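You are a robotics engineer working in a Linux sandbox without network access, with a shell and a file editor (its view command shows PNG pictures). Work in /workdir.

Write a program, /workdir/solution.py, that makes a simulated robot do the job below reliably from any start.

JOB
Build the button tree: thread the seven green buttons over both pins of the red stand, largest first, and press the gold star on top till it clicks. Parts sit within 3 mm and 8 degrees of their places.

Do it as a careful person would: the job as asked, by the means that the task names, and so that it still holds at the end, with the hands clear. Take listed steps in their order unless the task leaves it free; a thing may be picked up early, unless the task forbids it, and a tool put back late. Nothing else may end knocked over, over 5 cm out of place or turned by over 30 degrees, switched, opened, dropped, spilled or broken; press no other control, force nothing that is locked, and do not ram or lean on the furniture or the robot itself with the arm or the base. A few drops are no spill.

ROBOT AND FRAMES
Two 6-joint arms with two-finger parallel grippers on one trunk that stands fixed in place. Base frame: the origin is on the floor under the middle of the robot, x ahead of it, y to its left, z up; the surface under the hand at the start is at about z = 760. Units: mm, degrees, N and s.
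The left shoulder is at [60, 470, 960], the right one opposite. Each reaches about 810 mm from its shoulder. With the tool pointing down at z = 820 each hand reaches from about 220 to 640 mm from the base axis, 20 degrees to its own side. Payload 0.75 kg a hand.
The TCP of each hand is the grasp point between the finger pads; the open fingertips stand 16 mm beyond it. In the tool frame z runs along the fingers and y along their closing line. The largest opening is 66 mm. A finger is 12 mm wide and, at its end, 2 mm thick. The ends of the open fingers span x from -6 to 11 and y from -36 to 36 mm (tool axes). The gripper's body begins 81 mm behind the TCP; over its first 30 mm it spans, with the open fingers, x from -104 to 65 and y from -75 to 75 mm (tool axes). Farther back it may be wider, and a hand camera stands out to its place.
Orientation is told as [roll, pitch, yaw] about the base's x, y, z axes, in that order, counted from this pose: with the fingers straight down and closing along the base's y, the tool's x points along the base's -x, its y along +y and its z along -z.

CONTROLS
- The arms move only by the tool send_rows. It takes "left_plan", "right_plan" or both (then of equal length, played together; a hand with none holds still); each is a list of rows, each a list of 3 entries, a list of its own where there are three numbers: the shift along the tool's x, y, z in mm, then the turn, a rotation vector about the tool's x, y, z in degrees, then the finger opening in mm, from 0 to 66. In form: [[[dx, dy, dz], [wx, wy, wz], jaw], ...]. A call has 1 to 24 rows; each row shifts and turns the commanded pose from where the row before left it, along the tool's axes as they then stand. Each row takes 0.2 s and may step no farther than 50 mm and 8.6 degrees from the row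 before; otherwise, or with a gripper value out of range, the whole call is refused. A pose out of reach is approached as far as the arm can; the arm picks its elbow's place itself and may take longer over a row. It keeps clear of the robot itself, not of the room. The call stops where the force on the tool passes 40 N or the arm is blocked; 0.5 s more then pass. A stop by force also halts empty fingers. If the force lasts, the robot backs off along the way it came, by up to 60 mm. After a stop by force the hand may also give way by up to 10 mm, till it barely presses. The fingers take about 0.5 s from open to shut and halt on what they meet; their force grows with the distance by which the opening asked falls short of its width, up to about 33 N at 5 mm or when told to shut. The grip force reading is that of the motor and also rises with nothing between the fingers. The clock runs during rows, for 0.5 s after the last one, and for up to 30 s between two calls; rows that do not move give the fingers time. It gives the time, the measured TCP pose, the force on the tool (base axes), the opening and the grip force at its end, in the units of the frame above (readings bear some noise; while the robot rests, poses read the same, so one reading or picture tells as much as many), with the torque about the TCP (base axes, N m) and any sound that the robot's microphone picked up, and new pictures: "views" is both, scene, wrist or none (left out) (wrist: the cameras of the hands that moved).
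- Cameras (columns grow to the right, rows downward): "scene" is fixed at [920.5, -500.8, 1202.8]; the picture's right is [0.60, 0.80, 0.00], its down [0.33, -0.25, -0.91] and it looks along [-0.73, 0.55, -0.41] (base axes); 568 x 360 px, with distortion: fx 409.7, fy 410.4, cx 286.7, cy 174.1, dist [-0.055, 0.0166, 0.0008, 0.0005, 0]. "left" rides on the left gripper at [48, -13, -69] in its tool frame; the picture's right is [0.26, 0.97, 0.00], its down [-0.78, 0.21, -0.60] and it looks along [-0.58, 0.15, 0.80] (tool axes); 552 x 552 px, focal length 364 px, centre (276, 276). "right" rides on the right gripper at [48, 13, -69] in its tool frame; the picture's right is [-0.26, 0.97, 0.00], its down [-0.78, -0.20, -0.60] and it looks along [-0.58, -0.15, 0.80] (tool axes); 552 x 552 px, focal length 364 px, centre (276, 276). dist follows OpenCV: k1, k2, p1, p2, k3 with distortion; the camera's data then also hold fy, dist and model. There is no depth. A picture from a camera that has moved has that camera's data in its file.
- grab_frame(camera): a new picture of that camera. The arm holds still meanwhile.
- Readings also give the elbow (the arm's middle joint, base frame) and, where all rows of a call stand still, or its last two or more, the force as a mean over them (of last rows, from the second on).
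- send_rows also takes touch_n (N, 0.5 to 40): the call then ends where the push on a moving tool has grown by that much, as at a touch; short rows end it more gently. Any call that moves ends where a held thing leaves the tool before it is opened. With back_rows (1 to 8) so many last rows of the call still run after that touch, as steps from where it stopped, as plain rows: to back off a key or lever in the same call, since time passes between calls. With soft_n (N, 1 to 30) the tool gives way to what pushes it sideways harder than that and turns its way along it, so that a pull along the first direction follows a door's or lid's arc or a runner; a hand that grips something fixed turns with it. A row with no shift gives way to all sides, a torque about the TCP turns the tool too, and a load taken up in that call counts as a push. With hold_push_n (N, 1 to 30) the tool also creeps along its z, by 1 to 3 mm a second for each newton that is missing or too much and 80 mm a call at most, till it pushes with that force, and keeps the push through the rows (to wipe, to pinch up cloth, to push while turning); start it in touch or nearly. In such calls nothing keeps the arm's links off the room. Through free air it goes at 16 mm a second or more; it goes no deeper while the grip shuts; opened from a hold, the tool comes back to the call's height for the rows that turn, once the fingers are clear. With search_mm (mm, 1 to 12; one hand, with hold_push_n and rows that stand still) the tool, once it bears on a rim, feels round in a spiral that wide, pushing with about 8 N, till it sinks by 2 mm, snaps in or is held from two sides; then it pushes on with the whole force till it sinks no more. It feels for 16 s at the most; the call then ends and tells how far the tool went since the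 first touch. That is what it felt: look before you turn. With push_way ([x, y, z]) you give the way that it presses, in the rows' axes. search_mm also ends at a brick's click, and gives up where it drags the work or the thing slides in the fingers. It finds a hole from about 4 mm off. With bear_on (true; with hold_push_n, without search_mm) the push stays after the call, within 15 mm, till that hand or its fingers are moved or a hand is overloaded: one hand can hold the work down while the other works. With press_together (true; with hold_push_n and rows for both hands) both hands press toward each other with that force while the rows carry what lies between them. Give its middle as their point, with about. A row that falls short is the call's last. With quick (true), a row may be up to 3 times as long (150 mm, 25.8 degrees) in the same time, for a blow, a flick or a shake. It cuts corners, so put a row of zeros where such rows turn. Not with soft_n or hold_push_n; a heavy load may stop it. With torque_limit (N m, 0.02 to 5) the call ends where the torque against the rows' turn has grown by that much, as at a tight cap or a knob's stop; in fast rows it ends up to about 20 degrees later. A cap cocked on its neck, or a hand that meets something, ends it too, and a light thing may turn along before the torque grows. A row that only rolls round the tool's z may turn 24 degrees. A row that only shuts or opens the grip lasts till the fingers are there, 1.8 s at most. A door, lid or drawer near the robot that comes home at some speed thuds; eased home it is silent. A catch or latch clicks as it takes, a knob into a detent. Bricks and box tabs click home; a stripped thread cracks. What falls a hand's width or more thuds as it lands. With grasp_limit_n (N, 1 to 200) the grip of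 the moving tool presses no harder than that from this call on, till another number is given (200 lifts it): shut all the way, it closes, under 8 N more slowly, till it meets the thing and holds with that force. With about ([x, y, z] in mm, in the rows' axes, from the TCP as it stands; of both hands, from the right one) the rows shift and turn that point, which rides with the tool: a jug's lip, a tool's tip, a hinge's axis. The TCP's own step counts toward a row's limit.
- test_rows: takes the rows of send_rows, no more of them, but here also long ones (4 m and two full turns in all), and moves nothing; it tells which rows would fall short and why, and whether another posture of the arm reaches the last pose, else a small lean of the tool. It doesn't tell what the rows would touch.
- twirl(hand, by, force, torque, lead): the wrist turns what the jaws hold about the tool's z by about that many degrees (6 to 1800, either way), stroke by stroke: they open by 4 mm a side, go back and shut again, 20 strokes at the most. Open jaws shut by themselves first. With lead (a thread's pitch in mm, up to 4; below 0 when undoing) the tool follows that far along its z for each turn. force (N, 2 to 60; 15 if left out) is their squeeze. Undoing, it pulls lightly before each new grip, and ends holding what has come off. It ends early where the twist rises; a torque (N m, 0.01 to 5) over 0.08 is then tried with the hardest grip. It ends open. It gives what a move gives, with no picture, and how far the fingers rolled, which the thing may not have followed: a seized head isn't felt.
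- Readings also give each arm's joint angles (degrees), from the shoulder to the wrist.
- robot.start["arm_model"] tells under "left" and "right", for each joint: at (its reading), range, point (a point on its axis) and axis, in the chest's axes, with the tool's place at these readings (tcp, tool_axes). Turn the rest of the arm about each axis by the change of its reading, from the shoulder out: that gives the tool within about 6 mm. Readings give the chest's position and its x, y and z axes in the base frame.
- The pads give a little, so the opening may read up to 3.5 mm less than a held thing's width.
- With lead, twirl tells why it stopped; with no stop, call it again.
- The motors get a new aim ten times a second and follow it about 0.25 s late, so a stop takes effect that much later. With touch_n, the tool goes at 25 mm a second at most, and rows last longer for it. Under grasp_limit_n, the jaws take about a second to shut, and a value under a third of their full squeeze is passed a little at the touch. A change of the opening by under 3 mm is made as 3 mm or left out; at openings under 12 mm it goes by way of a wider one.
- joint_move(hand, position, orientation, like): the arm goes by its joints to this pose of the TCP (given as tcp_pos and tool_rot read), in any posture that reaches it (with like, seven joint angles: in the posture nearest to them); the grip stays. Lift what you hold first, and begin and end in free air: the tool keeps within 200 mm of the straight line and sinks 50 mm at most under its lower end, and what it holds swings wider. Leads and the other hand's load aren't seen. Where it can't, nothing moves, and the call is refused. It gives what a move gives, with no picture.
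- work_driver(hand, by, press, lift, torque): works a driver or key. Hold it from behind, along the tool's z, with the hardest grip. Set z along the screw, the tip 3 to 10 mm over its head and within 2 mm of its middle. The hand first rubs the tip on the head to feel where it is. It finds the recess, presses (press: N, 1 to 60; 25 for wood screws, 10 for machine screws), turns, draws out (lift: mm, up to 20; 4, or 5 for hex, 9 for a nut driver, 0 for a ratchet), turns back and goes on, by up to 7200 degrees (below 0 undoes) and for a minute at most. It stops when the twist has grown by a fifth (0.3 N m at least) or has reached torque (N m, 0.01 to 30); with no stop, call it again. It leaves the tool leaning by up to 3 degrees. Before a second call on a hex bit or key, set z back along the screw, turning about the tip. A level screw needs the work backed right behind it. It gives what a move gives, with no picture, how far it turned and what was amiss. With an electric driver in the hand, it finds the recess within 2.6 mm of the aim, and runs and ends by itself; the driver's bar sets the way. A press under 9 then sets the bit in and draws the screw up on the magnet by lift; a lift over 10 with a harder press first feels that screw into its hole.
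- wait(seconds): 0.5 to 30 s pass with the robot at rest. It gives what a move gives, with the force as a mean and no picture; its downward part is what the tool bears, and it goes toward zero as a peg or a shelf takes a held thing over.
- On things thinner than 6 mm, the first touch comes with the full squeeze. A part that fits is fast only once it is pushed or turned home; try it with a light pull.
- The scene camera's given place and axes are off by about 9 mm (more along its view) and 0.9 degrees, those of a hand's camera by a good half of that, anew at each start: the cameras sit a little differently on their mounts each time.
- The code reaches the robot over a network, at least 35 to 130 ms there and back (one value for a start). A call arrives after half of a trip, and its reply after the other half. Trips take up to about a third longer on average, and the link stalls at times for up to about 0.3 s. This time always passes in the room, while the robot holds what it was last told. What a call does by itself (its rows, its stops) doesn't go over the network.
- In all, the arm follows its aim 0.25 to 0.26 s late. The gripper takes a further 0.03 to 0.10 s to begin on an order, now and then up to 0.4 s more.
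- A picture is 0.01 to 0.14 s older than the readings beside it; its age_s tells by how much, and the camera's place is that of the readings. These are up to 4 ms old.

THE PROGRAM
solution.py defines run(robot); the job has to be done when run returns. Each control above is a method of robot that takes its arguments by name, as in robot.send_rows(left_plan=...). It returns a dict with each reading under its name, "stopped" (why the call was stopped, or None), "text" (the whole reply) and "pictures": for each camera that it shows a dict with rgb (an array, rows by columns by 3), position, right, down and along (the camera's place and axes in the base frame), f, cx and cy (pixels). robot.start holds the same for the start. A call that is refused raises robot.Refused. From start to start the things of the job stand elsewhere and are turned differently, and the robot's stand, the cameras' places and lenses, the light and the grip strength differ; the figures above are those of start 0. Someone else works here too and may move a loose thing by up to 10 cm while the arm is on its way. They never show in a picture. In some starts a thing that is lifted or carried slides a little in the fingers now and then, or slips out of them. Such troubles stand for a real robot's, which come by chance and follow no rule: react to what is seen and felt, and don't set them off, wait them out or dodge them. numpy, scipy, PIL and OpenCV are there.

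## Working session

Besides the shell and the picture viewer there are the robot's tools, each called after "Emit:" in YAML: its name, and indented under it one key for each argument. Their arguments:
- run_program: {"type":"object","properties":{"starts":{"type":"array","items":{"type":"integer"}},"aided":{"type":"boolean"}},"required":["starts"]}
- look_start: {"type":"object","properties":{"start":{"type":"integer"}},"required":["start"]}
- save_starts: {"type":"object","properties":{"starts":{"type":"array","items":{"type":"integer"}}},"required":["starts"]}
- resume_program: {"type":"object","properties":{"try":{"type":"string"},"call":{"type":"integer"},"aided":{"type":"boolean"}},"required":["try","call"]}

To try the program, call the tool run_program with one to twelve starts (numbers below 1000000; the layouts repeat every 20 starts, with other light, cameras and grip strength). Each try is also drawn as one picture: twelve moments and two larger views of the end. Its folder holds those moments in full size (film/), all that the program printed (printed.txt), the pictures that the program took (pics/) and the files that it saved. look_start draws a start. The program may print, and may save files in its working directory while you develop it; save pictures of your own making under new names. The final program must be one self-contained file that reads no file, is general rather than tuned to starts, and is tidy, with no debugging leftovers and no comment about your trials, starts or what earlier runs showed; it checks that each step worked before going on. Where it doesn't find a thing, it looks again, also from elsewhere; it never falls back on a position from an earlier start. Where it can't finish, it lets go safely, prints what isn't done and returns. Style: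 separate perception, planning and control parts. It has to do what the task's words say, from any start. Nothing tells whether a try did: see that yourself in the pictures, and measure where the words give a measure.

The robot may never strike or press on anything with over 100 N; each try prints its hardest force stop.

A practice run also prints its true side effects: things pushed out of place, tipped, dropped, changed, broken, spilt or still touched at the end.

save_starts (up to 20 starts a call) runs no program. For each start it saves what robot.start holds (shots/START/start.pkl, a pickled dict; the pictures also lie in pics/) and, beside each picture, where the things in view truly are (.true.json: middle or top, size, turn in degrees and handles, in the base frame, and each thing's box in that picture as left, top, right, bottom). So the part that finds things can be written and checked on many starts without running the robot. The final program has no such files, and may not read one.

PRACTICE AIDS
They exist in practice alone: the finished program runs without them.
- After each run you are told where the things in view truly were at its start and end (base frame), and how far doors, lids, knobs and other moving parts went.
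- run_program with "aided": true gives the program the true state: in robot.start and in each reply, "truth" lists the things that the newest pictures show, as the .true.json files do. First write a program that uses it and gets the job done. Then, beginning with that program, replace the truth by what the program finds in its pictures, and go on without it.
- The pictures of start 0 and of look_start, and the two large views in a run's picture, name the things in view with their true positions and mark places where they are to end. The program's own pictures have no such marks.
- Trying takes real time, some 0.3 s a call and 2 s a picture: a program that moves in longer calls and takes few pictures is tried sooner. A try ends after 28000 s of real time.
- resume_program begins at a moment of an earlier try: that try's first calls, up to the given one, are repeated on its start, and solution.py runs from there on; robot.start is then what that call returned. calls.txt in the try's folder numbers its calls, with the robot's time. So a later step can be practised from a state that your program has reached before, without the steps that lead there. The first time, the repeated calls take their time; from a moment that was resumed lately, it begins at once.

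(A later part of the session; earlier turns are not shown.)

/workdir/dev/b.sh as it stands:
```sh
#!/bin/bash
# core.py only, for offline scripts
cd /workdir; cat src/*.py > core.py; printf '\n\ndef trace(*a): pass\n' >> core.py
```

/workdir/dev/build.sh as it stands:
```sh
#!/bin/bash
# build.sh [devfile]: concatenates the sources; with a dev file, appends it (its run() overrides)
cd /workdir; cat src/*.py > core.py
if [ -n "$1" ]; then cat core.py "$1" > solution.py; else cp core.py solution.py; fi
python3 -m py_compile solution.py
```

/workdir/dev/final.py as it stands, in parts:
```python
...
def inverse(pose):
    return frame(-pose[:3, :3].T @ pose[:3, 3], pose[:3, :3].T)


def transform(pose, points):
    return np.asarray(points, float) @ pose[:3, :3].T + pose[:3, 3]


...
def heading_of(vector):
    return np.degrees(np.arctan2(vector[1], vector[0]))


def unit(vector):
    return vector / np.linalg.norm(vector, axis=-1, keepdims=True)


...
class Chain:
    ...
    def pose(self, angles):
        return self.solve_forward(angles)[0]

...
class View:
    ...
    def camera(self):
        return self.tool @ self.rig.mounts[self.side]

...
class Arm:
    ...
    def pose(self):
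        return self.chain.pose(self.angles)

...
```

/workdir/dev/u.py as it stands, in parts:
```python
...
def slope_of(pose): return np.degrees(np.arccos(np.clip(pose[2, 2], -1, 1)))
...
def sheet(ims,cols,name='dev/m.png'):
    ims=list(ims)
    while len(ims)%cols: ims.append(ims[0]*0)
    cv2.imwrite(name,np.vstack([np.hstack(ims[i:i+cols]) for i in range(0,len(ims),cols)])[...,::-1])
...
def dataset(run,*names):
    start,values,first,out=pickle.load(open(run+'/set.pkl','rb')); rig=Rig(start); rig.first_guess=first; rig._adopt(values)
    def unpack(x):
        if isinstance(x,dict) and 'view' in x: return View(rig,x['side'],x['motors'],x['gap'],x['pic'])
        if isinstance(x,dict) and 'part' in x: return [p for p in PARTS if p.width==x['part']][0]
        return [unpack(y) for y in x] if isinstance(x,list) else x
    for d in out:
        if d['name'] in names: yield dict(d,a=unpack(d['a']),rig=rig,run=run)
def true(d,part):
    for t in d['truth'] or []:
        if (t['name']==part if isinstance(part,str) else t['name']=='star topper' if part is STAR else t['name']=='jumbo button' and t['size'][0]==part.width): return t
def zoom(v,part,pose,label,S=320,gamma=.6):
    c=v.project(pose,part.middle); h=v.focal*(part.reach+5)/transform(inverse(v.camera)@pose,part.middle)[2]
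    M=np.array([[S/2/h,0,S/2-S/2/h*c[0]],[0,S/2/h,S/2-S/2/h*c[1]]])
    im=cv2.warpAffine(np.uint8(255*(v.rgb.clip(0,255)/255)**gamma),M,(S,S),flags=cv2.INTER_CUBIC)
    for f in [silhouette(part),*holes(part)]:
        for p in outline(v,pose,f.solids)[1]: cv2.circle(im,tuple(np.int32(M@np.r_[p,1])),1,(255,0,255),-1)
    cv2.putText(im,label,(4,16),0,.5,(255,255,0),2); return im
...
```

Emit:
run_program:
  starts: [81240,91361,72482,63503,54624,45745,36866,27987,19108,820229]

```text
start 81240: the program ran to its end; ended at 917 s after 221 calls; force stops 0; side effects: none; picture: runs/019_start81240/film.png
truly, at the start (base frame, mm): jumbo button middle [423.0, 32.0, 774.0], turned -89.0 degrees; jumbo button middle [544.0, -188.0, 771.0], turned 97.0 degrees; jumbo button middle [350.0, -37.0, 774.0], turned 111.0 degrees; jumbo button middle [375.0, -306.0, 774.0], turned -64.0 degrees; jumbo button middle [392.0, 180.0, 774.0], turned -129.0 degrees; jumbo button middle [533.0, -34.0, 773.0], turned 106.0 degrees; jumbo button middle [342.0, -95.0, 774.0], turned -166.0 degrees; star topper middle [350.0, -178.0, 779.0], turned -154.0 degrees; tree stand middle [465.0, -100.0, 842.0], turned -90.0 degrees; button tree board middle [425.0, -100.0, 769.0], turned -90.0 degrees; foam square sheet middle [639.0, 80.0, 763.0], turned -73.0 degrees
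truly, at the end (base frame, mm): jumbo button middle [464.0, -100.0, 840.0], turned -89.0 degrees; jumbo button middle [464.0, -100.0, 850.0], turned 91.0 degrees; jumbo button middle [464.0, -100.0, 860.0], turned 91.0 degrees; jumbo button middle [464.0, -100.0, 870.0], turned 91.0 degrees; jumbo button middle [464.0, -100.0, 880.0], turned 91.0 degrees; jumbo button middle [534.0, -34.0, 772.0], turned 108.0 degrees; jumbo button middle [342.0, -95.0, 774.0], turned -166.0 degrees; star topper middle [350.0, -178.0, 779.0], turned -154.0 degrees; snow stamp middle [585.0, -620.0, 773.0], turned -88.0 degrees; tree stand middle [464.0, -100.0, 842.0], turned -90.0 degrees; button tree board middle [425.0, -100.0, 769.0], turned -90.0 degrees
Trying again: the 30 mm button has moved.
Trying again: the 30 mm button has moved.
Trying again: the 30 mm button has moved.
Trying again: the 30 mm button has moved.
Trying again: the 30 mm button has moved.
Trying again: the 30 mm button has moved.
Trying again: the 30 mm button has moved.
Trying again: the 30 mm button has moved.
Trying again: the 30 mm button has moved.
Trying again: the 30 mm button has moved.
Trying again: the 30 mm button has moved.
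Trying again: the 30 mm button has moved.
Not done: the 30 mm button could not be threaded. Not on the tree: the 30 mm button, the 25 mm button, the star.

start 91361: the program ran to its end; ended at 481 s after 241 calls; force stops 0; side effects: none; picture: runs/019_start91361/film.png
truly, at the start (base frame, mm): jumbo button middle [356.0, -65.0, 774.0], turned 35.0 degrees; jumbo button middle [504.0, -145.0, 774.0], turned -1.0 degrees; jumbo button middle [316.0, 85.0, 773.0], turned 40.0 degrees; jumbo button middle [521.0, -316.0, 774.0], turned -70.0 degrees; jumbo button middle [523.0, 228.0, 774.0], turned -86.0 degrees; jumbo button middle [536.0, 129.0, 771.0], turned -34.0 degrees; jumbo button middle [473.0, 16.0, 774.0], turned -144.0 degrees; star topper middle [458.0, -342.0, 779.0], turned 48.0 degrees; tree stand middle [465.0, -50.0, 842.0], turned -90.0 degrees; button tree board middle [425.0, -50.0, 769.0], turned -90.0 degrees; foam square sheet middle [639.0, 130.0, 763.0], turned -73.0 degrees
truly, at the end (base frame, mm): jumbo button middle [463.0, -51.0, 840.0], turned 91.0 degrees; jumbo button middle [463.0, -51.0, 850.0], turned -89.0 degrees; jumbo button middle [463.0, -51.0, 860.0], turned -89.0 degrees; jumbo button middle [464.0, -51.0, 870.0], turned -89.0 degrees; jumbo button middle [464.0, -51.0, 880.0], turned 91.0 degrees; jumbo button middle [464.0, -51.0, 890.0], turned -86.0 degrees; jumbo button middle [463.0, -51.0, 900.0], turned -88.0 degrees; star topper middle [464.0, -51.0, 931.0], turned 93.0 degrees; snow stamp middle [585.0, -570.0, 773.0], turned -88.0 degrees; joy stamp middle [640.0, -545.0, 773.0], turned -85.0 degrees
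Done: the seven buttons are threaded and the star has clicked home.

start 72482: the program ran to its end; ended at 492 s after 239 calls; force stops 0; side effects: none; picture: runs/019_start72482/film.png
truly, at the start (base frame, mm): jumbo button middle [410.0, -137.0, 774.0], turned 66.0 degrees; jumbo button middle [479.0, 185.0, 774.0], turned -66.0 degrees; jumbo button middle [296.0, 107.0, 774.0], turned -75.0 degrees; jumbo button middle [341.0, -246.0, 774.0], turned -90.0 degrees; jumbo button middle [300.0, -150.0, 774.0], turned -82.0 degrees; jumbo button middle [484.0, -338.0, 772.0], turned 95.0 degrees; jumbo button middle [409.0, 174.0, 774.0], turned -55.0 degrees; star topper middle [259.0, -258.0, 775.0], turned -77.0 degrees; tree stand middle [415.0, -50.0, 842.0], turned -90.0 degrees; button tree board middle [375.0, -50.0, 769.0], turned -90.0 degrees; foam square sheet middle [589.0, 130.0, 763.0], turned -73.0 degrees; paper top hat middle [631.0, -48.0, 764.0], turned -3.0 degrees; clear tape runner cap middle [678.0, 69.0, 768.0], turned 46.0 degrees; white card scrap middle [645.0, -49.0, 762.0], its own corners [[615.0, 15.0, 762.0], [610.0, -113.0, 762.0], [683.0, -112.0, 762.0], [681.0, 15.0, 762.0]], 100% lying open
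truly, at the end (base frame, mm): jumbo button middle [413.0, -51.0, 840.0], turned 90.0 degrees; jumbo button middle [413.0, -51.0, 850.0], turned 90.0 degrees; jumbo button middle [413.0, -51.0, 860.0], turned -90.0 degrees; jumbo button middle [413.0, -51.0, 870.0], turned 90.0 degrees; jumbo button middle [413.0, -51.0, 880.0], turned 90.0 degrees; jumbo button middle [413.0, -51.0, 890.0], turned 90.0 degrees; jumbo button middle [413.0, -51.0, 900.0], turned 90.0 degrees; star topper middle [414.0, -50.0, 931.0], turned 89.0 degrees; snow stamp middle [535.0, -570.0, 773.0], turned -88.0 degrees; joy stamp middle [590.0, -545.0, 773.0], turned -85.0 degrees; noel stamp middle [585.0, -610.0, 773.0], turned -98.0 degrees; tree stand middle [414.0, -50.0, 842.0], turned -90.0 degrees
Done: the seven buttons are threaded and the star has clicked home.

start 63503: the program ran to its end; ended at 440 s after 214 calls; force stops 0; side effects: none; picture: runs/019_start63503/film.png
truly, at the start (base frame, mm): jumbo button middle [370.0, 53.0, 774.0], turned -20.0 degrees; jumbo button middle [474.0, 196.0, 774.0], turned -157.0 degrees; jumbo button middle [326.0, 156.0, 774.0], turned -166.0 degrees; jumbo button middle [317.0, -77.0, 773.0], turned 19.0 degrees; jumbo button middle [389.0, 134.0, 774.0], turned 160.0 degrees; jumbo button middle [536.0, -28.0, 771.0], turned 140.0 degrees; jumbo button middle [408.0, 218.0, 774.0], turned -57.0 degrees; star topper middle [334.0, -252.0, 775.0], turned -179.0 degrees; tree stand middle [465.0, 50.0, 842.0], turned -90.0 degrees; button tree board middle [425.0, 50.0, 769.0], turned -90.0 degrees; paper top hat middle [681.0, 51.0, 764.0], turned -3.0 degrees; white card scrap middle [695.0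, 51.0, 762.0], its own corners [[665.0, 114.0, 762.0], [660.0, -13.0, 762.0], [733.0, -12.0, 762.0], [731.0, 115.0, 762.0]], 100% lying open; foam square sheet middle [639.0, 230.0, 763.0], turned -73.0 degrees
truly, at the end (base frame, mm): jumbo button middle [464.0, 52.0, 840.0], turned -90.0 degrees; jumbo button middle [464.0, 52.0, 850.0], turned -90.0 degrees; jumbo button middle [464.0, 52.0, 860.0], turned 90.0 degrees; jumbo button middle [464.0, 52.0, 870.0], turned 90.0 degrees; jumbo button middle [464.0, 52.0, 880.0], turned 90.0 degrees; jumbo button middle [464.0, 52.0, 890.0], turned 90.0 degrees; jumbo button middle [464.0, 52.0, 900.0], turned 90.0 degrees; star topper middle [464.0, 51.0, 931.0], turned 89.0 degrees; snow stamp middle [585.0, -470.0, 773.0], turned -88.0 degrees; joy stamp middle [640.0, -445.0, 773.0], turned -85.0 degrees; noel stamp middle [635.0, -510.0, 773.0], turned -98.0 degrees
Done: the seven buttons are threaded and the star has clicked home.

start 54624: the program ran to its end; ended at 454 s after 214 calls; force stops 0; side effects: none; picture: runs/019_start54624/film.png
truly, at the start (base frame, mm): jumbo button middle [509.0, -237.0, 774.0], turned 45.0 degrees; jumbo button middle [534.0, 7.0, 773.0], turned -142.0 degrees; jumbo button middle [507.0, 219.0, 771.0], turned 78.0 degrees; jumbo button middle [415.0, -376.0, 774.0], turned 168.0 degrees; jumbo button middle [345.0, -44.0, 774.0], turned -131.0 degrees; jumbo button middle [451.0, 51.0, 774.0], turned 3.0 degrees; jumbo button middle [408.0, -166.0, 774.0], turned -131.0 degrees; star topper middle [425.0, -247.0, 779.0], turned -136.0 degrees; tree stand middle [465.0, -100.0, 842.0], turned -90.0 degrees; button tree board middle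 [425.0, -100.0, 769.0], turned -90.0 degrees; foam square sheet middle [639.0, 80.0, 763.0], turned -73.0 degrees; paper top hat middle [681.0, -99.0, 764.0], turned -3.0 degrees; white card scrap middle [695.0, -99.0, 762.0], its own corners [[665.0, -36.0, 762.0], [660.0, -163.0, 762.0], [733.0, -162.0, 762.0], [731.0, -35.0, 762.0]], 100% lying open
truly, at the end (base frame, mm): jumbo button middle [464.0, -101.0, 840.0], turned 90.0 degrees; jumbo button middle [464.0, -101.0, 850.0], turned -90.0 degrees; jumbo button middle [464.0, -101.0, 860.0], turned -90.0 degrees; jumbo button middle [464.0, -101.0, 880.0], turned -90.0 degrees; star topper middle [465.0, -100.0, 931.0], turned 84.0 degrees; snow stamp middle [585.0, -620.0, 773.0], turned -88.0 degrees; tree stand middle [465.0, -100.0, 842.0], turned -90.0 degrees; button tree board middle [426.0, -99.0, 769.0], turned -90.0 degrees; red card front middle [645.0, 515.0, 760.0], turned -87.0 degrees
Trying again: the 25 mm button has moved.
Done: the seven buttons are threaded and the star has clicked home.

start 45745: the program ran to its end; ended at 468 s after 219 calls; force stops 0; side effects: none; picture: runs/019_start45745/film.png
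truly, at the start (base frame, mm): jumbo button middle [430.0, -62.0, 774.0], turned 39.0 degrees; jumbo button middle [327.0, 242.0, 774.0], turned -116.0 degrees; jumbo button middle [266.0, -17.0, 773.0], turned -35.0 degrees; jumbo button middle [276.0, -187.0, 774.0], turned 47.0 degrees; jumbo button middle [256.0, 67.0, 770.0], turned -98.0 degrees; jumbo button middle [255.0, 127.0, 769.0], turned 35.0 degrees; jumbo button middle [345.0, -10.0, 774.0], turned 139.0 degrees; star topper middle [380.0, -182.0, 779.0], turned 108.0 degrees; tree stand middle [415.0, 50.0, 842.0], turned -90.0 degrees; button tree board middle [375.0, 50.0, 769.0], turned -90.0 degrees; foam square sheet middle [589.0, 230.0, 763.0], turned -73.0 degrees; paper top hat middle [631.0, 52.0, 764.0], turned -3.0 degrees; white card scrap middle [645.0, 51.0, 762.0], its own corners [[615.0, 115.0, 762.0], [610.0, -13.0, 762.0], [683.0, -12.0, 762.0], [681.0, 115.0, 762.0]], 100% lying open; clear tape runner cap middle [678.0, 169.0, 768.0], turned 46.0 degrees; grid mat middle [702.0, 50.0, 761.0], turned -90.0 degrees
truly, at the end (base frame, mm): jumbo button middle [415.0, 51.0, 840.0], turned 88.0 degrees; jumbo button middle [415.0, 51.0, 850.0], turned 88.0 degrees; jumbo button middle [415.0, 51.0, 860.0], turned 88.0 degrees; jumbo button middle [415.0, 51.0, 870.0], turned 88.0 degrees; jumbo button middle [415.0, 51.0, 880.0], turned 88.0 degrees; jumbo button middle [415.0, 51.0, 890.0], turned 88.0 degrees; jumbo button middle [414.0, 51.0, 900.0], turned 88.0 degrees; star topper middle [415.0, 51.0, 931.0], turned 87.0 degrees; snow stamp middle [535.0, -470.0, 773.0], turned -88.0 degrees; joy stamp middle [590.0, -445.0, 773.0], turned -85.0 degrees; noel stamp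 middle [585.0, -510.0, 773.0], turned -98.0 degrees; wash brush middle [615.0, -593.0, 765.0], turned -90.0 degrees; foam square sheet middle [589.0, 230.0, 763.0], turned -73.0 degrees
Done: the seven buttons are threaded and the star has clicked home.

start 36866: the program ran to its end; ended at 527 s after 220 calls; force stops 0; side effects: none; picture: runs/019_start36866/film.png
truly, at the start (base frame, mm): jumbo button middle [486.0, -186.0, 774.0], turned 97.0 degrees; jumbo button middle [389.0, 378.0, 774.0], turned -21.0 degrees; jumbo button middle [354.0, 178.0, 774.0], turned -81.0 degrees; jumbo button middle [496.0, -27.0, 774.0], turned -5.0 degrees; jumbo button middle [457.0, 191.0, 774.0], turned -123.0 degrees; jumbo button middle [343.0, -67.0, 774.0], turned -78.0 degrees; jumbo button middle [534.0, 190.0, 772.0], turned -42.0 degrees; star topper middle [310.0, 84.0, 774.0], turned 146.0 degrees; tree stand middle [465.0, 100.0, 842.0], turned -90.0 degrees; button tree board middle [425.0, 100.0, 769.0], turned -90.0 degrees; paper top hat middle [681.0, 101.0, 764.0], turned -3.0 degrees; white card scrap middle [695.0, 101.0, 762.0], its own corners [[665.0, 164.0, 762.0], [660.0, 37.0, 762.0], [733.0, 38.0, 762.0], [731.0, 165.0, 762.0]], 100% lying open
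truly, at the end (base frame, mm): jumbo button middle [465.0, 101.0, 840.0], turned 89.0 degrees; jumbo button middle [465.0, 101.0, 850.0], turned 89.0 degrees; jumbo button middle [465.0, 101.0, 860.0], turned -91.0 degrees; jumbo button middle [465.0, 101.0, 870.0], turned -91.0 degrees; jumbo button middle [465.0, 101.0, 880.0], turned -91.0 degrees; jumbo button middle [464.0, 101.0, 890.0], turned -91.0 degrees; jumbo button middle [534.0, 190.0, 772.0], turned -42.0 degrees; star topper middle [310.0, 84.0, 774.0], turned 146.0 degrees; snow stamp middle [585.0, -420.0, 773.0], turned -88.0 degrees; noel stamp middle [635.0, -460.0, 773.0], turned -98.0 degrees; joy stamp middle [640.0, -395.0, 773.0], turned -85.0 degrees; tree stand middle [464.0, 101.0, 842.0], turned -91.0 degrees; button tree board middle [425.0, 100.0, 769.0], turned -90.0 degrees
Trying again: the 25 mm button has moved.
Trying again: the 25 mm button has moved.
Trying again: the 25 mm button has moved.
Trying again: the 25 mm button has moved.
Trying again: the 25 mm button has moved.
Trying again: the 25 mm button has moved.
Trying again: the 25 mm button has moved.
Trying again: the 25 mm button has moved.
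Trying again: the 25 mm button has moved.
Trying again: the 25 mm button has moved.
Trying again: the 25 mm button has moved.
Trying again: the 25 mm button has moved.
Not done: the 25 mm button could not be threaded. Not on the tree: the 25 mm button, the star.

start 27987: the program ran to its end; ended at 791 s after 344 calls; force stops 0; side effects: none; picture: runs/019_start27987/film.png
truly, at the start (base frame, mm): jumbo button middle [490.0, -188.0, 774.0], turned 3.0 degrees; jumbo button middle [486.0, 28.0, 774.0], turned 98.0 degrees; jumbo button middle [449.0, 148.0, 774.0], turned 63.0 degrees; jumbo button middle [404.0, -386.0, 774.0], turned 106.0 degrees; jumbo button middle [310.0, 30.0, 771.0], turned -35.0 degrees; jumbo button middle [326.0, -267.0, 774.0], turned -81.0 degrees; jumbo button middle [515.0, 194.0, 774.0], turned -169.0 degrees; star topper middle [381.0, -306.0, 779.0], turned -100.0 degrees; tree stand middle [465.0, -100.0, 842.0], turned -90.0 degrees; button tree board middle [425.0, -100.0, 769.0], turned -90.0 degrees; foam square sheet middle [639.0, 80.0, 763.0], turned -73.0 degrees; paper top hat middle [681.0, -99.0, 764.0], turned -3.0 degrees; white card scrap middle [695.0, -99.0, 762.0], its own corners [[665.0, -36.0, 762.0], [660.0, -163.0, 762.0], [733.0, -162.0, 762.0], [731.0, -35.0, 762.0]], 100% lying open
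truly, at the end (base frame, mm): jumbo button middle [464.0, -101.0, 840.0], turned -90.0 degrees; jumbo button middle [464.0, -101.0, 850.0], turned 90.0 degrees; jumbo button middle [464.0, -101.0, 860.0], turned -90.0 degrees; jumbo button middle [464.0, -101.0, 870.0], turned -90.0 degrees; jumbo button middle [464.0, -101.0, 880.0], turned -90.0 degrees; jumbo button middle [464.0, -101.0, 890.0], turned 90.0 degrees; jumbo button middle [464.0, -111.0, 900.0], turned 91.0 degrees; star topper middle [381.0, -306.0, 779.0], turned -100.0 degrees; snow stamp middle [585.0, -620.0, 773.0], turned -88.0 degrees; tree stand middle [464.0, -101.0, 842.0], turned -90.0 degrees; button tree board middle [425.0, -100.0, 769.0], turned -90.0 degrees
Looking again: the right arm was stopped (66.1 is not a number from 0 to 66).
Trying again: the 25 mm button is no longer where it was seen.
Trying again: the 25 mm button is no longer where it was seen.
Not done: the 25 mm button is nowhere to be seen. Not on the tree: the 25 mm button, the star.

start 19108: the program ran to its end; ended at 428 s after 213 calls; force stops 0; side effects: none; picture: runs/019_start19108/film.png
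truly, at the start (base frame, mm): jumbo button middle [444.0, 104.0, 774.0], turned -145.0 degrees; jumbo button middle [289.0, -12.0, 774.0], turned 161.0 degrees; jumbo button middle [306.0, -107.0, 774.0], turned -173.0 degrees; jumbo button middle [381.0, -375.0, 770.0], turned 86.0 degrees; jumbo button middle [483.0, 217.0, 773.0], turned -50.0 degrees; jumbo button middle [362.0, 45.0, 774.0], turned 115.0 degrees; jumbo button middle [350.0, 113.0, 774.0], turned -15.0 degrees; star topper middle [323.0, -242.0, 779.0], turned 117.0 degrees; tree stand middle [415.0, -50.0, 842.0], turned -90.0 degrees; button tree board middle [375.0, -50.0, 769.0], turned -90.0 degrees; paper top hat middle [631.0, -48.0, 764.0], turned -3.0 degrees; white card scrap middle [645.0, -49.0, 762.0], its own corners [[615.0, 15.0, 762.0], [610.0, -113.0, 762.0], [683.0, -112.0, 762.0], [681.0, 15.0, 762.0]], 100% lying open; foam square sheet middle [589.0, 130.0, 763.0], turned -73.0 degrees; grid mat middle [702.0, -50.0, 761.0], turned -90.0 degrees; clear tape runner cap middle [678.0, 69.0, 768.0], turned 46.0 degrees
truly, at the end (base frame, mm): jumbo button middle [414.0, -51.0, 840.0], turned -89.0 degrees; jumbo button middle [414.0, -51.0, 850.0], turned -89.0 degrees; jumbo button middle [414.0, -51.0, 860.0], turned -89.0 degrees; jumbo button middle [414.0, -51.0, 870.0], turned -89.0 degrees; jumbo button middle [414.0, -51.0, 880.0], turned 91.0 degrees; jumbo button middle [414.0, -51.0, 890.0], turned 91.0 degrees; jumbo button middle [414.0, -51.0, 900.0], turned -89.0 degrees; star topper middle [414.0, -51.0, 931.0], turned 91.0 degrees; snow stamp middle [535.0, -570.0, 773.0], turned -88.0 degrees; joy stamp middle [590.0, -545.0, 773.0], turned -85.0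 degrees; noel stamp middle [585.0, -610.0, 773.0], turned -98.0 degrees; red card front middle [595.0, 565.0, 760.0], turned -87.0 degrees
Done: the seven buttons are threaded and the star has clicked home.

start 820229: the program ran to its end; ended at 452 s after 215 calls; force stops 0; side effects: none; picture: runs/019_start820229/film.png
truly, at the start (base frame, mm): jumbo button middle [329.0, -111.0, 774.0], turned 80.0 degrees; jumbo button middle [391.0, 72.0, 774.0], turned -51.0 degrees; jumbo button middle [257.0, -21.0, 771.0], turned 49.0 degrees; jumbo button middle [290.0, -437.0, 774.0], turned 103.0 degrees; jumbo button middle [472.0, -2.0, 774.0], turned -164.0 degrees; jumbo button middle [407.0, -368.0, 774.0], turned -31.0 degrees; jumbo button middle [353.0, 153.0, 774.0], turned -76.0 degrees; star topper middle [492.0, -78.0, 775.0], turned 74.0 degrees; tree stand middle [415.0, -150.0, 842.0], turned -90.0 degrees; button tree board middle [375.0, -150.0, 769.0], turned -90.0 degrees; paper top hat middle [631.0, -149.0, 764.0], turned -3.0 degrees; white card scrap middle [645.0, -149.0, 762.0], its own corners [[614.0, -86.0, 762.0], [610.0, -213.0, 762.0], [683.0, -212.0, 762.0], [681.0, -85.0, 762.0]], 100% lying open; foam square sheet middle [589.0, 30.0, 763.0], turned -73.0 degrees
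truly, at the end (base frame, mm): jumbo button middle [414.0, -152.0, 840.0], turned 90.0 degrees; jumbo button middle [414.0, -152.0, 850.0], turned -90.0 degrees; jumbo button middle [414.0, -152.0, 860.0], turned -90.0 degrees; jumbo button middle [414.0, -152.0, 870.0], turned -90.0 degrees; jumbo button middle [414.0, -152.0, 880.0], turned -90.0 degrees; jumbo button middle [414.0, -152.0, 890.0], turned -90.0 degrees; jumbo button middle [414.0, -152.0, 900.0], turned -90.0 degrees; star topper middle [415.0, -151.0, 931.0], turned 89.0 degrees; tree stand middle [415.0, -151.0, 842.0], turned -90.0 degrees; button tree board middle [376.0, -150.0, 769.0], turned -90.0 degrees; snow stamp middle [535.0, -670.0, 773.0], turned -88.0 degrees; joy stamp middle [590.0, -645.0, 773.0], turned -85.0 degrees
Looking again: the right arm was stopped (66.1 is not a number from 0 to 66).
Done: the seven buttons are threaded and the star has clicked home.
```

```bash
cd /workdir; ls runs/019_start81240 runs/019_start81240/pics | head -20; cat dev/x3.py; cat dev/mk.py; cat dev/pics.py; cat dev/tr.sh; cat dev/rec.py | head -60
```

```text
runs/019_start81240:
calls.txt
film
film.png
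pics
printed.txt
solution.py

runs/019_start81240/pics:
000_left.json
000_left.png
000_right.json
000_right.png
000_scene.json
000_scene.png
002_left.json
002_left.png
003_left.json
003_left.png
005_left.json


import sys; sys.path.insert(0,'/workdir/dev'); import rec as _rec, ck as _ck
np.set_printoptions(precision=1,suppress=True,linewidth=200)
_R=[None]
def trace(*a):
    with open('trace.txt','a') as f: print(_R[0].n if _R[0] else '',*[round(float(x),2) if isinstance(x,float) else x for x in a],file=f)
_run=run
_place=Job.place
def _p(job,part):
    _ck.save(job,PARTS,'ck_%d.pkl'%_R[0].n,_R[0].start); return _place(job,part)
Job.place=_p
def run(robot):
    _R[0]=_rec.Recorder(robot); _run(_R[0])
# mk.py run... : replays each run with its own solution.py and stores the perception calls in run/set.pkl
import sys,os,pickle,types,copy; sys.path[:0]=['/workdir/dev']
os.environ['OMP_NUM_THREADS']=os.environ['OPENBLAS_NUM_THREADS']='1'
import rec,numpy as np,cv2; cv2.setNumThreads(1)
for run in sys.argv[1:]:
    src=open(run+'/solution.py').read(); src=src[:src.index('def run(robot):\n    _R[0]')].replace("with open('trace.txt','a') as f: print(","(lambda *a,**k:0)(").replace(",file=f)",")").replace("_ck.save(job","(job") if '_R=[None]' in src else src
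    src=src.replace("(job,PARTS,'ck_%d.pkl'%_R[0].n,_R[0].start); ",''); m=types.ModuleType('m'); exec(src,m.__dict__); m.trace=lambda *a:None; m.print=lambda *a:None
    R=rec.Replayer(run); out=[]; depth=[0]; J=[]
    vinit=m.View.__init__
    def vi(s,rig,side,motors,gap,picture): vinit(s,rig,side,motors,gap,picture); s.pic=picture; s.n=R.n
    m.View.__init__=vi
    init=m.Job.__init__
    def i2(s,robot): init(s,robot); J.append(s)
    m.Job.__init__=i2
    def pack(x):
        if isinstance(x,m.View): return dict(view=x.n,side=x.side,motors=x.motors,gap=x.gap,pic=x.pic)
        if isinstance(x,m.Part): return dict(part=x.width)
        if isinstance(x,m.Sighting): return dict(pose=x.pose,quality=x.quality)
        if isinstance(x,dict): return None
        if isinstance(x,(list,tuple)): return [pack(y) for y in x]
        if isinstance(x,np.ndarray) and x.dtype==np.uint8: return None
        return copy.deepcopy(x)
    for name in ('locate','refine','in_hand','unmoved','sight_pins','seated','survey_parts'):
        def wrap(f,name=name):
            def g(*a,**k):
                depth[0]+=1
                try: r=f(*a,**k)
                finally: depth[0]-=1
                if not depth[0]: out.append(dict(n=R.n,name=name,a=pack(a),r=pack(r),truth=R.log[R.n][2].get('truth'),stand=J[0].rig.stand.copy(),stacked=len(J[0].planner.stacked),held=J[0].held and (J[0].held.part.width,J[0].held.hold)))
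                return r
            return g
        if hasattr(m,name): setattr(m,name,wrap(getattr(m,name)))
    try: m.run(R)
    except (rec.End,TypeError): pass
    pickle.dump((R.start,J[0].rig.values,J[0].rig.first_guess,out),open(run+'/set.pkl','wb')); print(run,len(out),R.n,len(R.log),flush=True)
# pics.py run call... : shows the wrist pictures of these calls, with the truth of the parts named in env W
import sys,os; sys.path.insert(0,'/workdir/dev'); import rec,cv2,numpy as np
L=rec.load(sys.argv[1]); ims=[]; S=int(os.environ.get('S',400)); W=os.environ.get('W')
for n in map(int,sys.argv[2:]):
    r=L[n][2]
    for k,p in r.get('pictures',{}).items():
        im=cv2.resize(p['rgb'],(S,S),interpolation=cv2.INTER_AREA); cv2.putText(im,'%d %s'%(n,k),(4,16),0,.55,(255,255,0),2); ims.append(im)
    if W: print(n,r['time_s'],r['stopped'],[(t['centre'],t.get('yaw'),t.get('tilt')) for t in r.get('truth',[]) if (t['name']=='star topper' if W=='star' else t['name']=='jumbo button' and t['size'][0]==int(W))])
c=min(len(ims),1280//S)
while len(ims)%c: ims.append(ims[0]*0)
cv2.imwrite('dev/m.png',np.vstack([np.hstack(ims[i:i+c]) for i in range(0,len(ims),c)])[...,::-1])
#!/bin/bash
# tr.sh NNN : the notable lines of a batch's traces
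for d in /workdir/runs/$1_start*; do echo "== ${d##*/}"; grep -E "calibrated|dip [2-9]|SETBACK|ROUTE|pins None|seated None|search" $d/trace.txt | cut -c1-150; grep press $d/trace.txt | tail -1; done
import pickle,cv2,numpy as np,time
class Recorder:
    def __init__(s,robot):
        s.r=robot; s.start=robot.start; s.Refused=robot.Refused; s.f=open('rec.pkl','wb'); pickle.dump(('start',{},robot.start),s.f); s.n=0
    def __getattr__(s,name):
        def call(**k):
            s.n+=1
            try: r=getattr(s.r,name)(**k)
            except s.Refused as e:
                pickle.dump((name,k,str(e)),s.f); s.f.flush(); raise
            pickle.dump((name,k,r),s.f); s.f.flush(); return r
        return call
def load(run):
    out=[]
    with open(run+'/rec.pkl','rb') as f:
        while True:
            try: out.append(pickle.load(f))
            except EOFError: return out
class End(BaseException): pass
class Replayer:
    class Refused(Exception): pass
    def __init__(s,run): s.log=load(run); s.start=s.log[0][2]; s.n=0
    def __getattr__(s,name):
        def call(**k):
            s.n+=1
            if s.n>=len(s.log): raise End()
            n,kk,r=s.log[s.n]
            if n!=name or set(kk)!=set(k): print('DIVERGED at',s.n,n,name,set(kk),set(k)); raise End()
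            if isinstance(r,str): raise s.Refused(r)
            return r
        return call
```

View /workdir/runs/019_start27987/film.png

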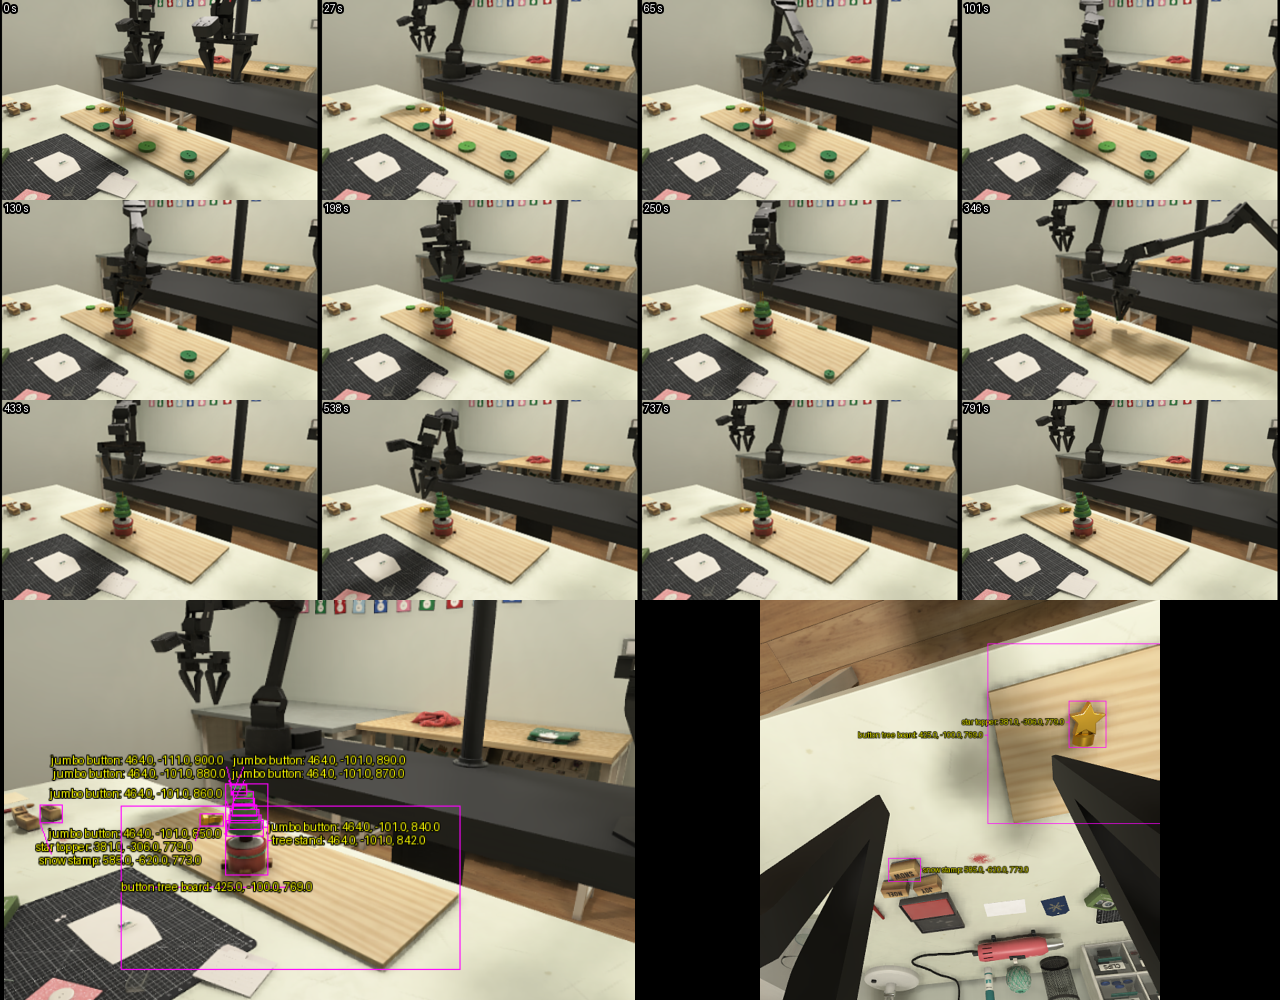

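```bash
cd /workdir; dev/build.sh dev/x3.py; dev/b.sh; tail -5 solution.py
```

```text
def _p(job,part):
    _ck.save(job,PARTS,'ck_%d.pkl'%_R[0].n,_R[0].start); return _place(job,part)
Job.place=_p
def run(robot):
    _R[0]=_rec.Recorder(robot); _run(_R[0])
```

Emit:
run_program:
  starts: [81240,36866,27987]
  aided: true

```text
start 81240: the program ran to its end; ended at 476 s after 216 calls; force stops 0; side effects: none; picture: runs/020_start81240/film.png
truly, at the start (base frame, mm): jumbo button middle [423.0, 32.0, 774.0], turned -89.0 degrees; jumbo button middle [544.0, -188.0, 771.0], turned 97.0 degrees; jumbo button middle [350.0, -37.0, 774.0], turned 111.0 degrees; jumbo button middle [375.0, -306.0, 774.0], turned -64.0 degrees; jumbo button middle [392.0, 180.0, 774.0], turned -129.0 degrees; jumbo button middle [533.0, -34.0, 773.0], turned 106.0 degrees; jumbo button middle [342.0, -95.0, 774.0], turned -166.0 degrees; star topper middle [350.0, -178.0, 779.0], turned -154.0 degrees; tree stand middle [465.0, -100.0, 842.0], turned -90.0 degrees; button tree board middle [425.0, -100.0, 769.0], turned -90.0 degrees; foam square sheet middle [639.0, 80.0, 763.0], turned -73.0 degrees
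truly, at the end (base frame, mm): jumbo button middle [463.0, -100.0, 840.0], turned -88.0 degrees; jumbo button middle [463.0, -100.0, 850.0], turned 92.0 degrees; jumbo button middle [463.0, -100.0, 860.0], turned 92.0 degrees; jumbo button middle [464.0, -99.0, 870.0], turned 92.0 degrees; jumbo button middle [464.0, -99.0, 880.0], turned 92.0 degrees; jumbo button middle [464.0, -99.0, 890.0], turned -88.0 degrees; jumbo button middle [464.0, -99.0, 900.0], turned -88.0 degrees; star topper middle [464.0, -100.0, 931.0], turned 94.0 degrees; snow stamp middle [585.0, -620.0, 773.0], turned -88.0 degrees; tree stand middle [464.0, -100.0, 842.0], turned -88.0 degrees; button tree board middle [426.0, -100.0, 769.0], turned -90.0 degrees
Done: the seven buttons are threaded and the star has clicked home.

start 36866: the program ran to its end; ended at 418 s after 205 calls; force stops 0; side effects: none; picture: runs/020_start36866/film.png
truly, at the start (base frame, mm): jumbo button middle [486.0, -186.0, 774.0], turned 97.0 degrees; jumbo button middle [389.0, 378.0, 774.0], turned -21.0 degrees; jumbo button middle [354.0, 178.0, 774.0], turned -81.0 degrees; jumbo button middle [496.0, -27.0, 774.0], turned -5.0 degrees; jumbo button middle [457.0, 191.0, 774.0], turned -123.0 degrees; jumbo button middle [343.0, -67.0, 774.0], turned -78.0 degrees; jumbo button middle [534.0, 190.0, 772.0], turned -42.0 degrees; star topper middle [310.0, 84.0, 774.0], turned 146.0 degrees; tree stand middle [465.0, 100.0, 842.0], turned -90.0 degrees; button tree board middle [425.0, 100.0, 769.0], turned -90.0 degrees; paper top hat middle [681.0, 101.0, 764.0], turned -3.0 degrees; white card scrap middle [695.0, 101.0, 762.0], its own corners [[665.0, 164.0, 762.0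], [660.0, 37.0, 762.0], [733.0, 38.0, 762.0], [731.0, 165.0, 762.0]], 100% lying open
truly, at the end (base frame, mm): jumbo button middle [464.0, 103.0, 840.0], turned -90.0 degrees; jumbo button middle [464.0, 103.0, 850.0], turned 90.0 degrees; jumbo button middle [464.0, 103.0, 860.0], turned 90.0 degrees; jumbo button middle [464.0, 103.0, 870.0], turned -90.0 degrees; jumbo button middle [464.0, 103.0, 880.0], turned -90.0 degrees; jumbo button middle [464.0, 103.0, 890.0], turned -90.0 degrees; jumbo button middle [464.0, 103.0, 900.0], turned -90.0 degrees; star topper middle [464.0, 102.0, 931.0], turned 90.0 degrees; snow stamp middle [585.0, -420.0, 773.0], turned -88.0 degrees; noel stamp middle [635.0, -460.0, 773.0], turned -98.0 degrees; joy stamp middle [640.0, -395.0, 773.0], turned -85.0 degrees; tree stand middle [464.0, 102.0, 842.0], turned -90.0 degrees; button tree board middle [424.0, 101.0, 769.0], turned -90.0 degrees
Trying again: the 25 mm button has moved.
Trying again: the 25 mm button has moved.
Done: the seven buttons are threaded and the star has clicked home.

start 27987: the program ran to its end; ended at 457 s after 211 calls; force stops 0; side effects: none; picture: runs/020_start27987/film.png
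truly, at the start (base frame, mm): jumbo button middle [490.0, -188.0, 774.0], turned 3.0 degrees; jumbo button middle [486.0, 28.0, 774.0], turned 98.0 degrees; jumbo button middle [449.0, 148.0, 774.0], turned 63.0 degrees; jumbo button middle [404.0, -386.0, 774.0], turned 106.0 degrees; jumbo button middle [310.0, 30.0, 771.0], turned -35.0 degrees; jumbo button middle [326.0, -267.0, 774.0], turned -81.0 degrees; jumbo button middle [515.0, 194.0, 774.0], turned -169.0 degrees; star topper middle [381.0, -306.0, 779.0], turned -100.0 degrees; tree stand middle [465.0, -100.0, 842.0], turned -90.0 degrees; button tree board middle [425.0, -100.0, 769.0], turned -90.0 degrees; foam square sheet middle [639.0, 80.0, 763.0], turned -73.0 degrees; paper top hat middle [681.0, -99.0, 764.0], turned -3.0 degrees; white card scrap middle [695.0, -99.0, 762.0], its own corners [[665.0, -36.0, 762.0], [660.0, -163.0, 762.0], [733.0, -162.0, 762.0], [731.0, -35.0, 762.0]], 100% lying open
truly, at the end (base frame, mm): jumbo button middle [464.0, -101.0, 840.0], turned -90.0 degrees; jumbo button middle [464.0, -101.0, 850.0], turned 90.0 degrees; jumbo button middle [464.0, -101.0, 860.0], turned -90.0 degrees; jumbo button middle [464.0, -101.0, 870.0], turned -90.0 degrees; jumbo button middle [465.0, -101.0, 880.0], turned -90.0 degrees; jumbo button middle [465.0, -101.0, 890.0], turned 90.0 degrees; jumbo button middle [465.0, -101.0, 900.0], turned 90.0 degrees; star topper middle [464.0, -101.0, 931.0], turned 90.0 degrees; snow stamp middle [585.0, -620.0, 773.0], turned -88.0 degrees; tree stand middle [464.0, -101.0, 842.0], turned -90.0 degrees; button tree board middle [425.0, -100.0, 769.0], turned -90.0 degrees
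Looking again: the right arm was stopped (66.1 is not a number from 0 to 66).
Done: the seven buttons are threaded and the star has clicked home.
```

```bash
cd /workdir; cp dev/final.py solution.py; grep -n "pick 25\|SETBACK" runs/020_start36866/trace.txt | cut -c1-170; echo; grep -n "pick 30\|pick 25" runs/020_start81240/trace.txt | cut -c1-170; echo; grep -n -A14 "pick 25" runs/020_start27987/trace.txt | cut -c1-170 | head -40; echo; sed -n '1,4p;185,235p' runs/019_start27987/calls.txt | cut -c1-150; cat runs/019_start27987/pics/003_left.json | head -c 900
```

```text
63:153 pick 25 left direct 0.93 [  0.7   0.1  -2.1 -10.   -0.9 -12.9]
64:153 SETBACK the 25 mm button has moved
65:156 pick 25 left direct 0.96 [  0.7   0.2  -2.4 -26.8  -0.7 -32.7]
66:156 SETBACK the 25 mm button has moved
67:159 pick 25 left direct 0.96 [-0.3  0.4 -2.6 -7.5 -0.4 -9.7]

52:137 pick 30 left relay 0.99 [-0.6  1.1  0.9 -3.  -0.4 -4.8]
57:155 pick 30 right direct 1.0 [ 0.1 -0.2  0.4  0.2 -0.  -0. ]
66:172 pick 25 right direct 0.98 [ 0.1 -0.   0.   0.3  0.1 -0.1]

61:146 pick 25 left relay 1.0 [ 0.4  0.1  0.3  0.9 -0.8  0.2]
62-151   reach [-0.4  0.6 -1.7 -0.   0.1 -0.1]
63-152   grip 23.9
64-153   hold [-0.9  0.1  0.4 -0.9  0.4 -0.3]
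65:165 pick 25 right direct 0.96 [-0.  -0.5 -0.5  0.1  0.2  0.2]
66-167   reach [-0.1  0.8  0.9  0.2 -0.1  0.1]
67-168   grip 23.9
68-169   hold [-0.7 -0.2  0.3  1.1 -0.4  1.8]
69-171   hold [ 0.3  0.2  0.1  4.9  0.4 14.9]
70-171   pins [ 0. -0. -0. -0. -0.  0.]
71-174   trimmed [-0.  -1.  -0.2]
72-175   dip 0 [ -0.7  -0.7 -11.6  -0.9   1.3   0.2] [-2.  -0.3  2. ]
73-177   down [0.1 0.3 0.2] [11.6  9.9 -0.9]
74-179   seated 0.94 [-0.2  0.1 -0.2] 0.29
75-183 pick 24 right direct 0.93 [-0.1  0.1 -0.7  0.2 -0.5  0.2]
76-185   reach [-0.2 -0.6  0.7 -0.1 -0.1 -0. ]
77-186   grip 25.5
78-187   hold [-0.   0.2 -0.8 -2.8 -0.3  0.3]
79-190   pins [-0.5  0.4  0.  -0.  -0.   0.3]

1 1.5 s joint_move
2 3.5 s send_rows
3 5.8 s send_rows
4 8.0 s send_rows
185 404.5 s send_rows
186 405.6 s send_rows
187 406.6 s send_rows
188 407.6 s send_rows
189 409.4 s send_rows
190 410.6 s send_rows
191 411.7 s send_rows
192 412.7 s send_rows
193 413.7 s send_rows
194 415.5 s send_rows
195 416.5 s send_rows
196 417.5 s send_rows
197 418.9 s send_rows
198 420.3 s send_rows
199 423.6 s send_rows
200 426.2 s send_rows
201 430.3 s send_rows
202 432.9 s send_rows
203 435.6 s send_rows
204 439.6 s send_rows
205 442.9 s send_rows
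206 444.7 s send_rows
207 446.7 s send_rows
208 449.1 s send_rows
209 450.9 s send_rows
210 454.0 s send_rows
211 455.6 s send_rows
212 457.6 s send_rows
213 460.0 s send_rows
214 461.9 s send_rows
215 465.2 s send_rows
216 467.4 s send_rows
217 469.4 s send_rows
218 472.2 s send_rows
219 475.9 s send_rows
220 478.1 s send_rows
221 480.1 s send_rows
222 482.9 s send_rows
223 486.8 s send_rows
224 488.2 s send_rows
225 490.2 s send_rows
226 492.6 s send_rows
227 494.7 s send_rows
228 497.3 s send_rows
229 498.7 s send_rows
230 500.8 s send_rows
231 503.2 s send_rows
232 505.0 s send_rows
233 508.0 s send_rows
234 510.2 s send_rows
235 512.2 s send_rowscat: runs/019_start27987/pics/003_left.json: No such file or directory
```

```bash
cd /workdir; ls runs/019_start27987/pics | grep png | tr '\n' ' ' | cut -c1-3000; echo; ls runs/019_start81240/pics | grep png | tr '\n' ' ' | cut -c1-3000; (cd /workdir; timeout 400 python3 dev/mk.py runs/020_start36866 runs/020_start81240 runs/020_start27987 2>&1 | tail -4)
```

```text
000_left.png 000_right.png 000_scene.png 005_left.png 006_left.png 007_left.png 010_right.png 012_right.png 013_right.png 016_left.png 017_left.png 019_left.png 022_right.png 023_right.png 025_right.png 026_right.png 028_right.png 029_right.png 031_right.png 033_right.png 034_right.png 036_right.png 037_right.png 042_right.png 045_right.png 054_right.png 056_right.png 057_right.png 062_right.png 063_right.png 072_right.png 075_left.png 076_left.png 077_left.png 082_left.png 083_left.png 092_right.png 093_right.png 096_right.png 102_right.png 105_right.png 114_right.png 115_right.png 116_right.png 119_right.png 124_right.png 127_right.png 135_right.png 137_right.png 138_right.png 139_right.png 145_right.png 146_right.png 155_right.png 156_right.png 157_right.png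 160_right.png 164_right.png 166_right.png 175_right.png 177_left.png 179_left.png 180_left.png 185_left.png 188_left.png 195_right.png 196_right.png 198_right.png 199_right.png 200_right.png 208_right.png 211_right.png 215_right.png 221_right.png 226_right.png 235_right.png 236_right.png 237_right.png 238_right.png 239_right.png 241_right.png 242_right.png 244_left.png 245_left.png 246_left.png 247_left.png 249_right.png 250_right.png 252_right.png 253_right.png 255_left.png 256_left.png 257_left.png 259_right.png 260_right.png 261_right.png 264_left.png 265_left.png 266_left.png 267_left.png 269_right.png 270_right.png 271_right.png 272_right.png 274_left.png 276_left.png 277_left.png 279_right.png 280_right.png 281_right.png 282_right.png 283_right.png 284_right.png 285_right.png 287_right.png 288_right.png 289_right.png 291_left.png 292_left.png 293_left.png 294_left.png 296_right.png 297_right.png 298_right.png 300_right.png 302_left.png 303_left.png 304_left.png 306_right.png 307_right.png 308_right.png 310_left.png 311_left.png 313_left.png 314_left.png 316_right.png 317_right.png 318_right.png 319_right.png 321_left.png 322_left.png 323_left.png 325_right.png 326_right.png 328_right.png 330_left.png 331_left.png 332_left.png 334_right.png 335_right.png 336_right.png 337_right.png 338_right.png 339_right.png 341_right.png 342_right.png 343_right.png 344_right.png 346_left.png 347_left.png 348_left.png 349_left.png 351_right.png 352_right.png 353_right.png 355_right.png 357_left.png 358_left.png 359_left.png 361_right.png 362_right.png 363_right.png 365_left.png 366_left.png 367_left.png 368_left.png 371_right.png 372_right.png 373_right.png 374_right.png 376_left.png 377_left.png 378_left.png 380_right.png 381_right.png 382_right.png 384_left.png 385_left.png 386_left.png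 389_right.png 390_right.png 391_right.png 

000_left.png 000_right.png 000_scene.png 002_left.png 003_left.png 005_left.png 006_left.png 009_right.png 010_right.png 011_right.png 013_right.png 016_left.png 017_left.png 019_left.png 022_right.png 023_right.png 025_right.png 026_right.png 028_right.png 029_right.png 033_right.png 034_right.png 037_right.png 040_right.png 043_right.png 049_right.png 050_right.png 060_right.png 061_right.png 063_right.png 064_right.png 069_right.png 070_right.png 080_right.png 081_right.png 083_right.png 084_right.png 089_right.png 090_right.png 098_right.png 099_right.png 100_right.png 103_right.png 109_right.png 111_right.png 118_right.png 126_right.png 128_left.png 130_left.png 131_left.png 136_left.png 138_left.png 146_right.png 147_right.png 150_right.png 154_right.png 157_right.png 162_right.png 171_right.png 174_left.png 175_left.png 176_left.png 178_left.png 179_left.png 181_left.png 183_left.png 185_left.png 186_left.png 189_right.png 190_right.png 191_right.png 193_left.png 194_left.png 195_left.png 197_left.png 199_right.png 200_right.png 201_right.png 202_right.png 205_left.png 206_left.png 207_left.png 209_left.png 210_left.png 211_left.png 213_left.png 214_left.png 215_left.png 217_left.png 218_left.png 219_left.png 222_right.png 223_right.png 224_right.png 226_left.png 227_left.png 228_left.png 229_left.png 231_right.png 232_right.png 234_right.png 235_right.png 237_left.png 238_left.png 240_left.png 241_left.png 243_left.png 244_left.png 245_left.png 246_left.png 247_left.png 249_left.png 250_left.png 251_left.png 254_right.png 255_right.png 256_right.png 258_left.png 259_left.png 260_left.png 261_left.png 263_right.png 264_right.png 265_right.png 266_right.png 269_left.png 270_left.png 271_left.png 
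runs/020_start36866 63 205 206
runs/020_start81240 61 216 217
runs/020_start27987 60 211 212
```

```bash
cd /workdir/dev; cat > t61.py <<'E'
from u import *
ims=[]
for run,w in (('020_start36866',25),('020_start81240',30)):
  for d in dataset('/workdir/runs/'+run,'locate','refine'):
    a=d['a']
    if a[1].width!=w or d['n']>160 or (w==30 and d['n']>140): continue
    t=true(d,a[1]); pose=d['r'] if d['name']=='locate' else d['r']['pose']
    if pose is None: print(d['n'],'none'); continue
    print(d['n'],d['name'],pose[:3,3],'slope %.1f'%slope_of(pose),'holes heading %.1f'%heading_of(pose[:3,1]),t and (t['centre'],t['yaw'],t['tilt']),['%.2f'%unit(transform(inverse(pose),v.camera[:3,3]))[2] for v in a[0]])
    for v in a[0]: ims.append(zoom(v,a[1],pose,'%d %s'%(d['n'],d['name']),256))
sheet(ims[:15],5,'/workdir/dev/m.png')
E
python3 t61.py | cut -c1-200
python3 - <<'E'
import cv2,numpy as np
ims=[]
for n in (196,198,199,200,208,211,215,221,226,235,236,237):
    im=cv2.imread('/workdir/runs/019_start27987/pics/%03d_right.png'%n); im=cv2.resize(im[60:380,116:436],(320,320)); cv2.putText(im,str(n),(4,16),0,.6,(0,255,255),2); ims.append(im)
cv2.imwrite('/workdir/dev/m2.png',np.vstack([np.hstack(ims[i:i+4]) for i in (0,4,8)]))
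E
ls ../runs/019_start27987/pics/*json | head -3; cat ../runs/019_start27987/pics/211_right.json | head -c 700
```

```text
152 locate [534.5  192.47 772.93] slope 40.3 holes heading 157.4 ([535.0, 190.0, 772.0], -43.0, 40) ['0.46', '-0.03']
153 refine [535.18 192.58 770.87] slope 39.4 holes heading 138.8 ([535.0, 190.0, 772.0], -43.0, 40) ['0.53']
155 locate [534.6  192.39 772.83] slope 40.1 holes heading -169.3 ([535.0, 190.0, 772.0], -43.0, 40) ['0.45', '-0.02']
156 refine [535.3  192.59 770.45] slope 39.3 holes heading 138.8 ([535.0, 190.0, 772.0], -43.0, 40) ['0.54']
158 locate [534.84 192.4  772.71] slope 40.1 holes heading 152.8 ([535.0, 190.0, 772.0], -43.0, 40) ['0.45', '-0.01']
159 refine [534.55 192.77 770.11] slope 39.6 holes heading 138.9 ([535.0, 190.0, 772.0], -43.0, 40) ['0.53']
136 locate [544.94 -32.57 770.25] slope 19.7 holes heading -65.0 ([544.0, -34.0, 770.0], 111.0, 20) ['0.59', '0.39']
137 refine [544.31 -31.51 771.18] slope 19.3 holes heading -69.9 ([544.0, -34.0, 770.0], 111.0, 20) ['0.48']
../runs/019_start27987/pics/000_left.json
../runs/019_start27987/pics/000_right.json
../runs/019_start27987/pics/000_scene.json
{"position": [463.8, -184.6, 1006.6], "right": [-0.9947, 0.0808, 0.0626], "down": [0.0938, 0.4795, 0.8725], "along": [0.0404, 0.8738, -0.4846], "f": 364.1, "cx": 276.0, "cy": 276.0, "age_s": 0.133}
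```

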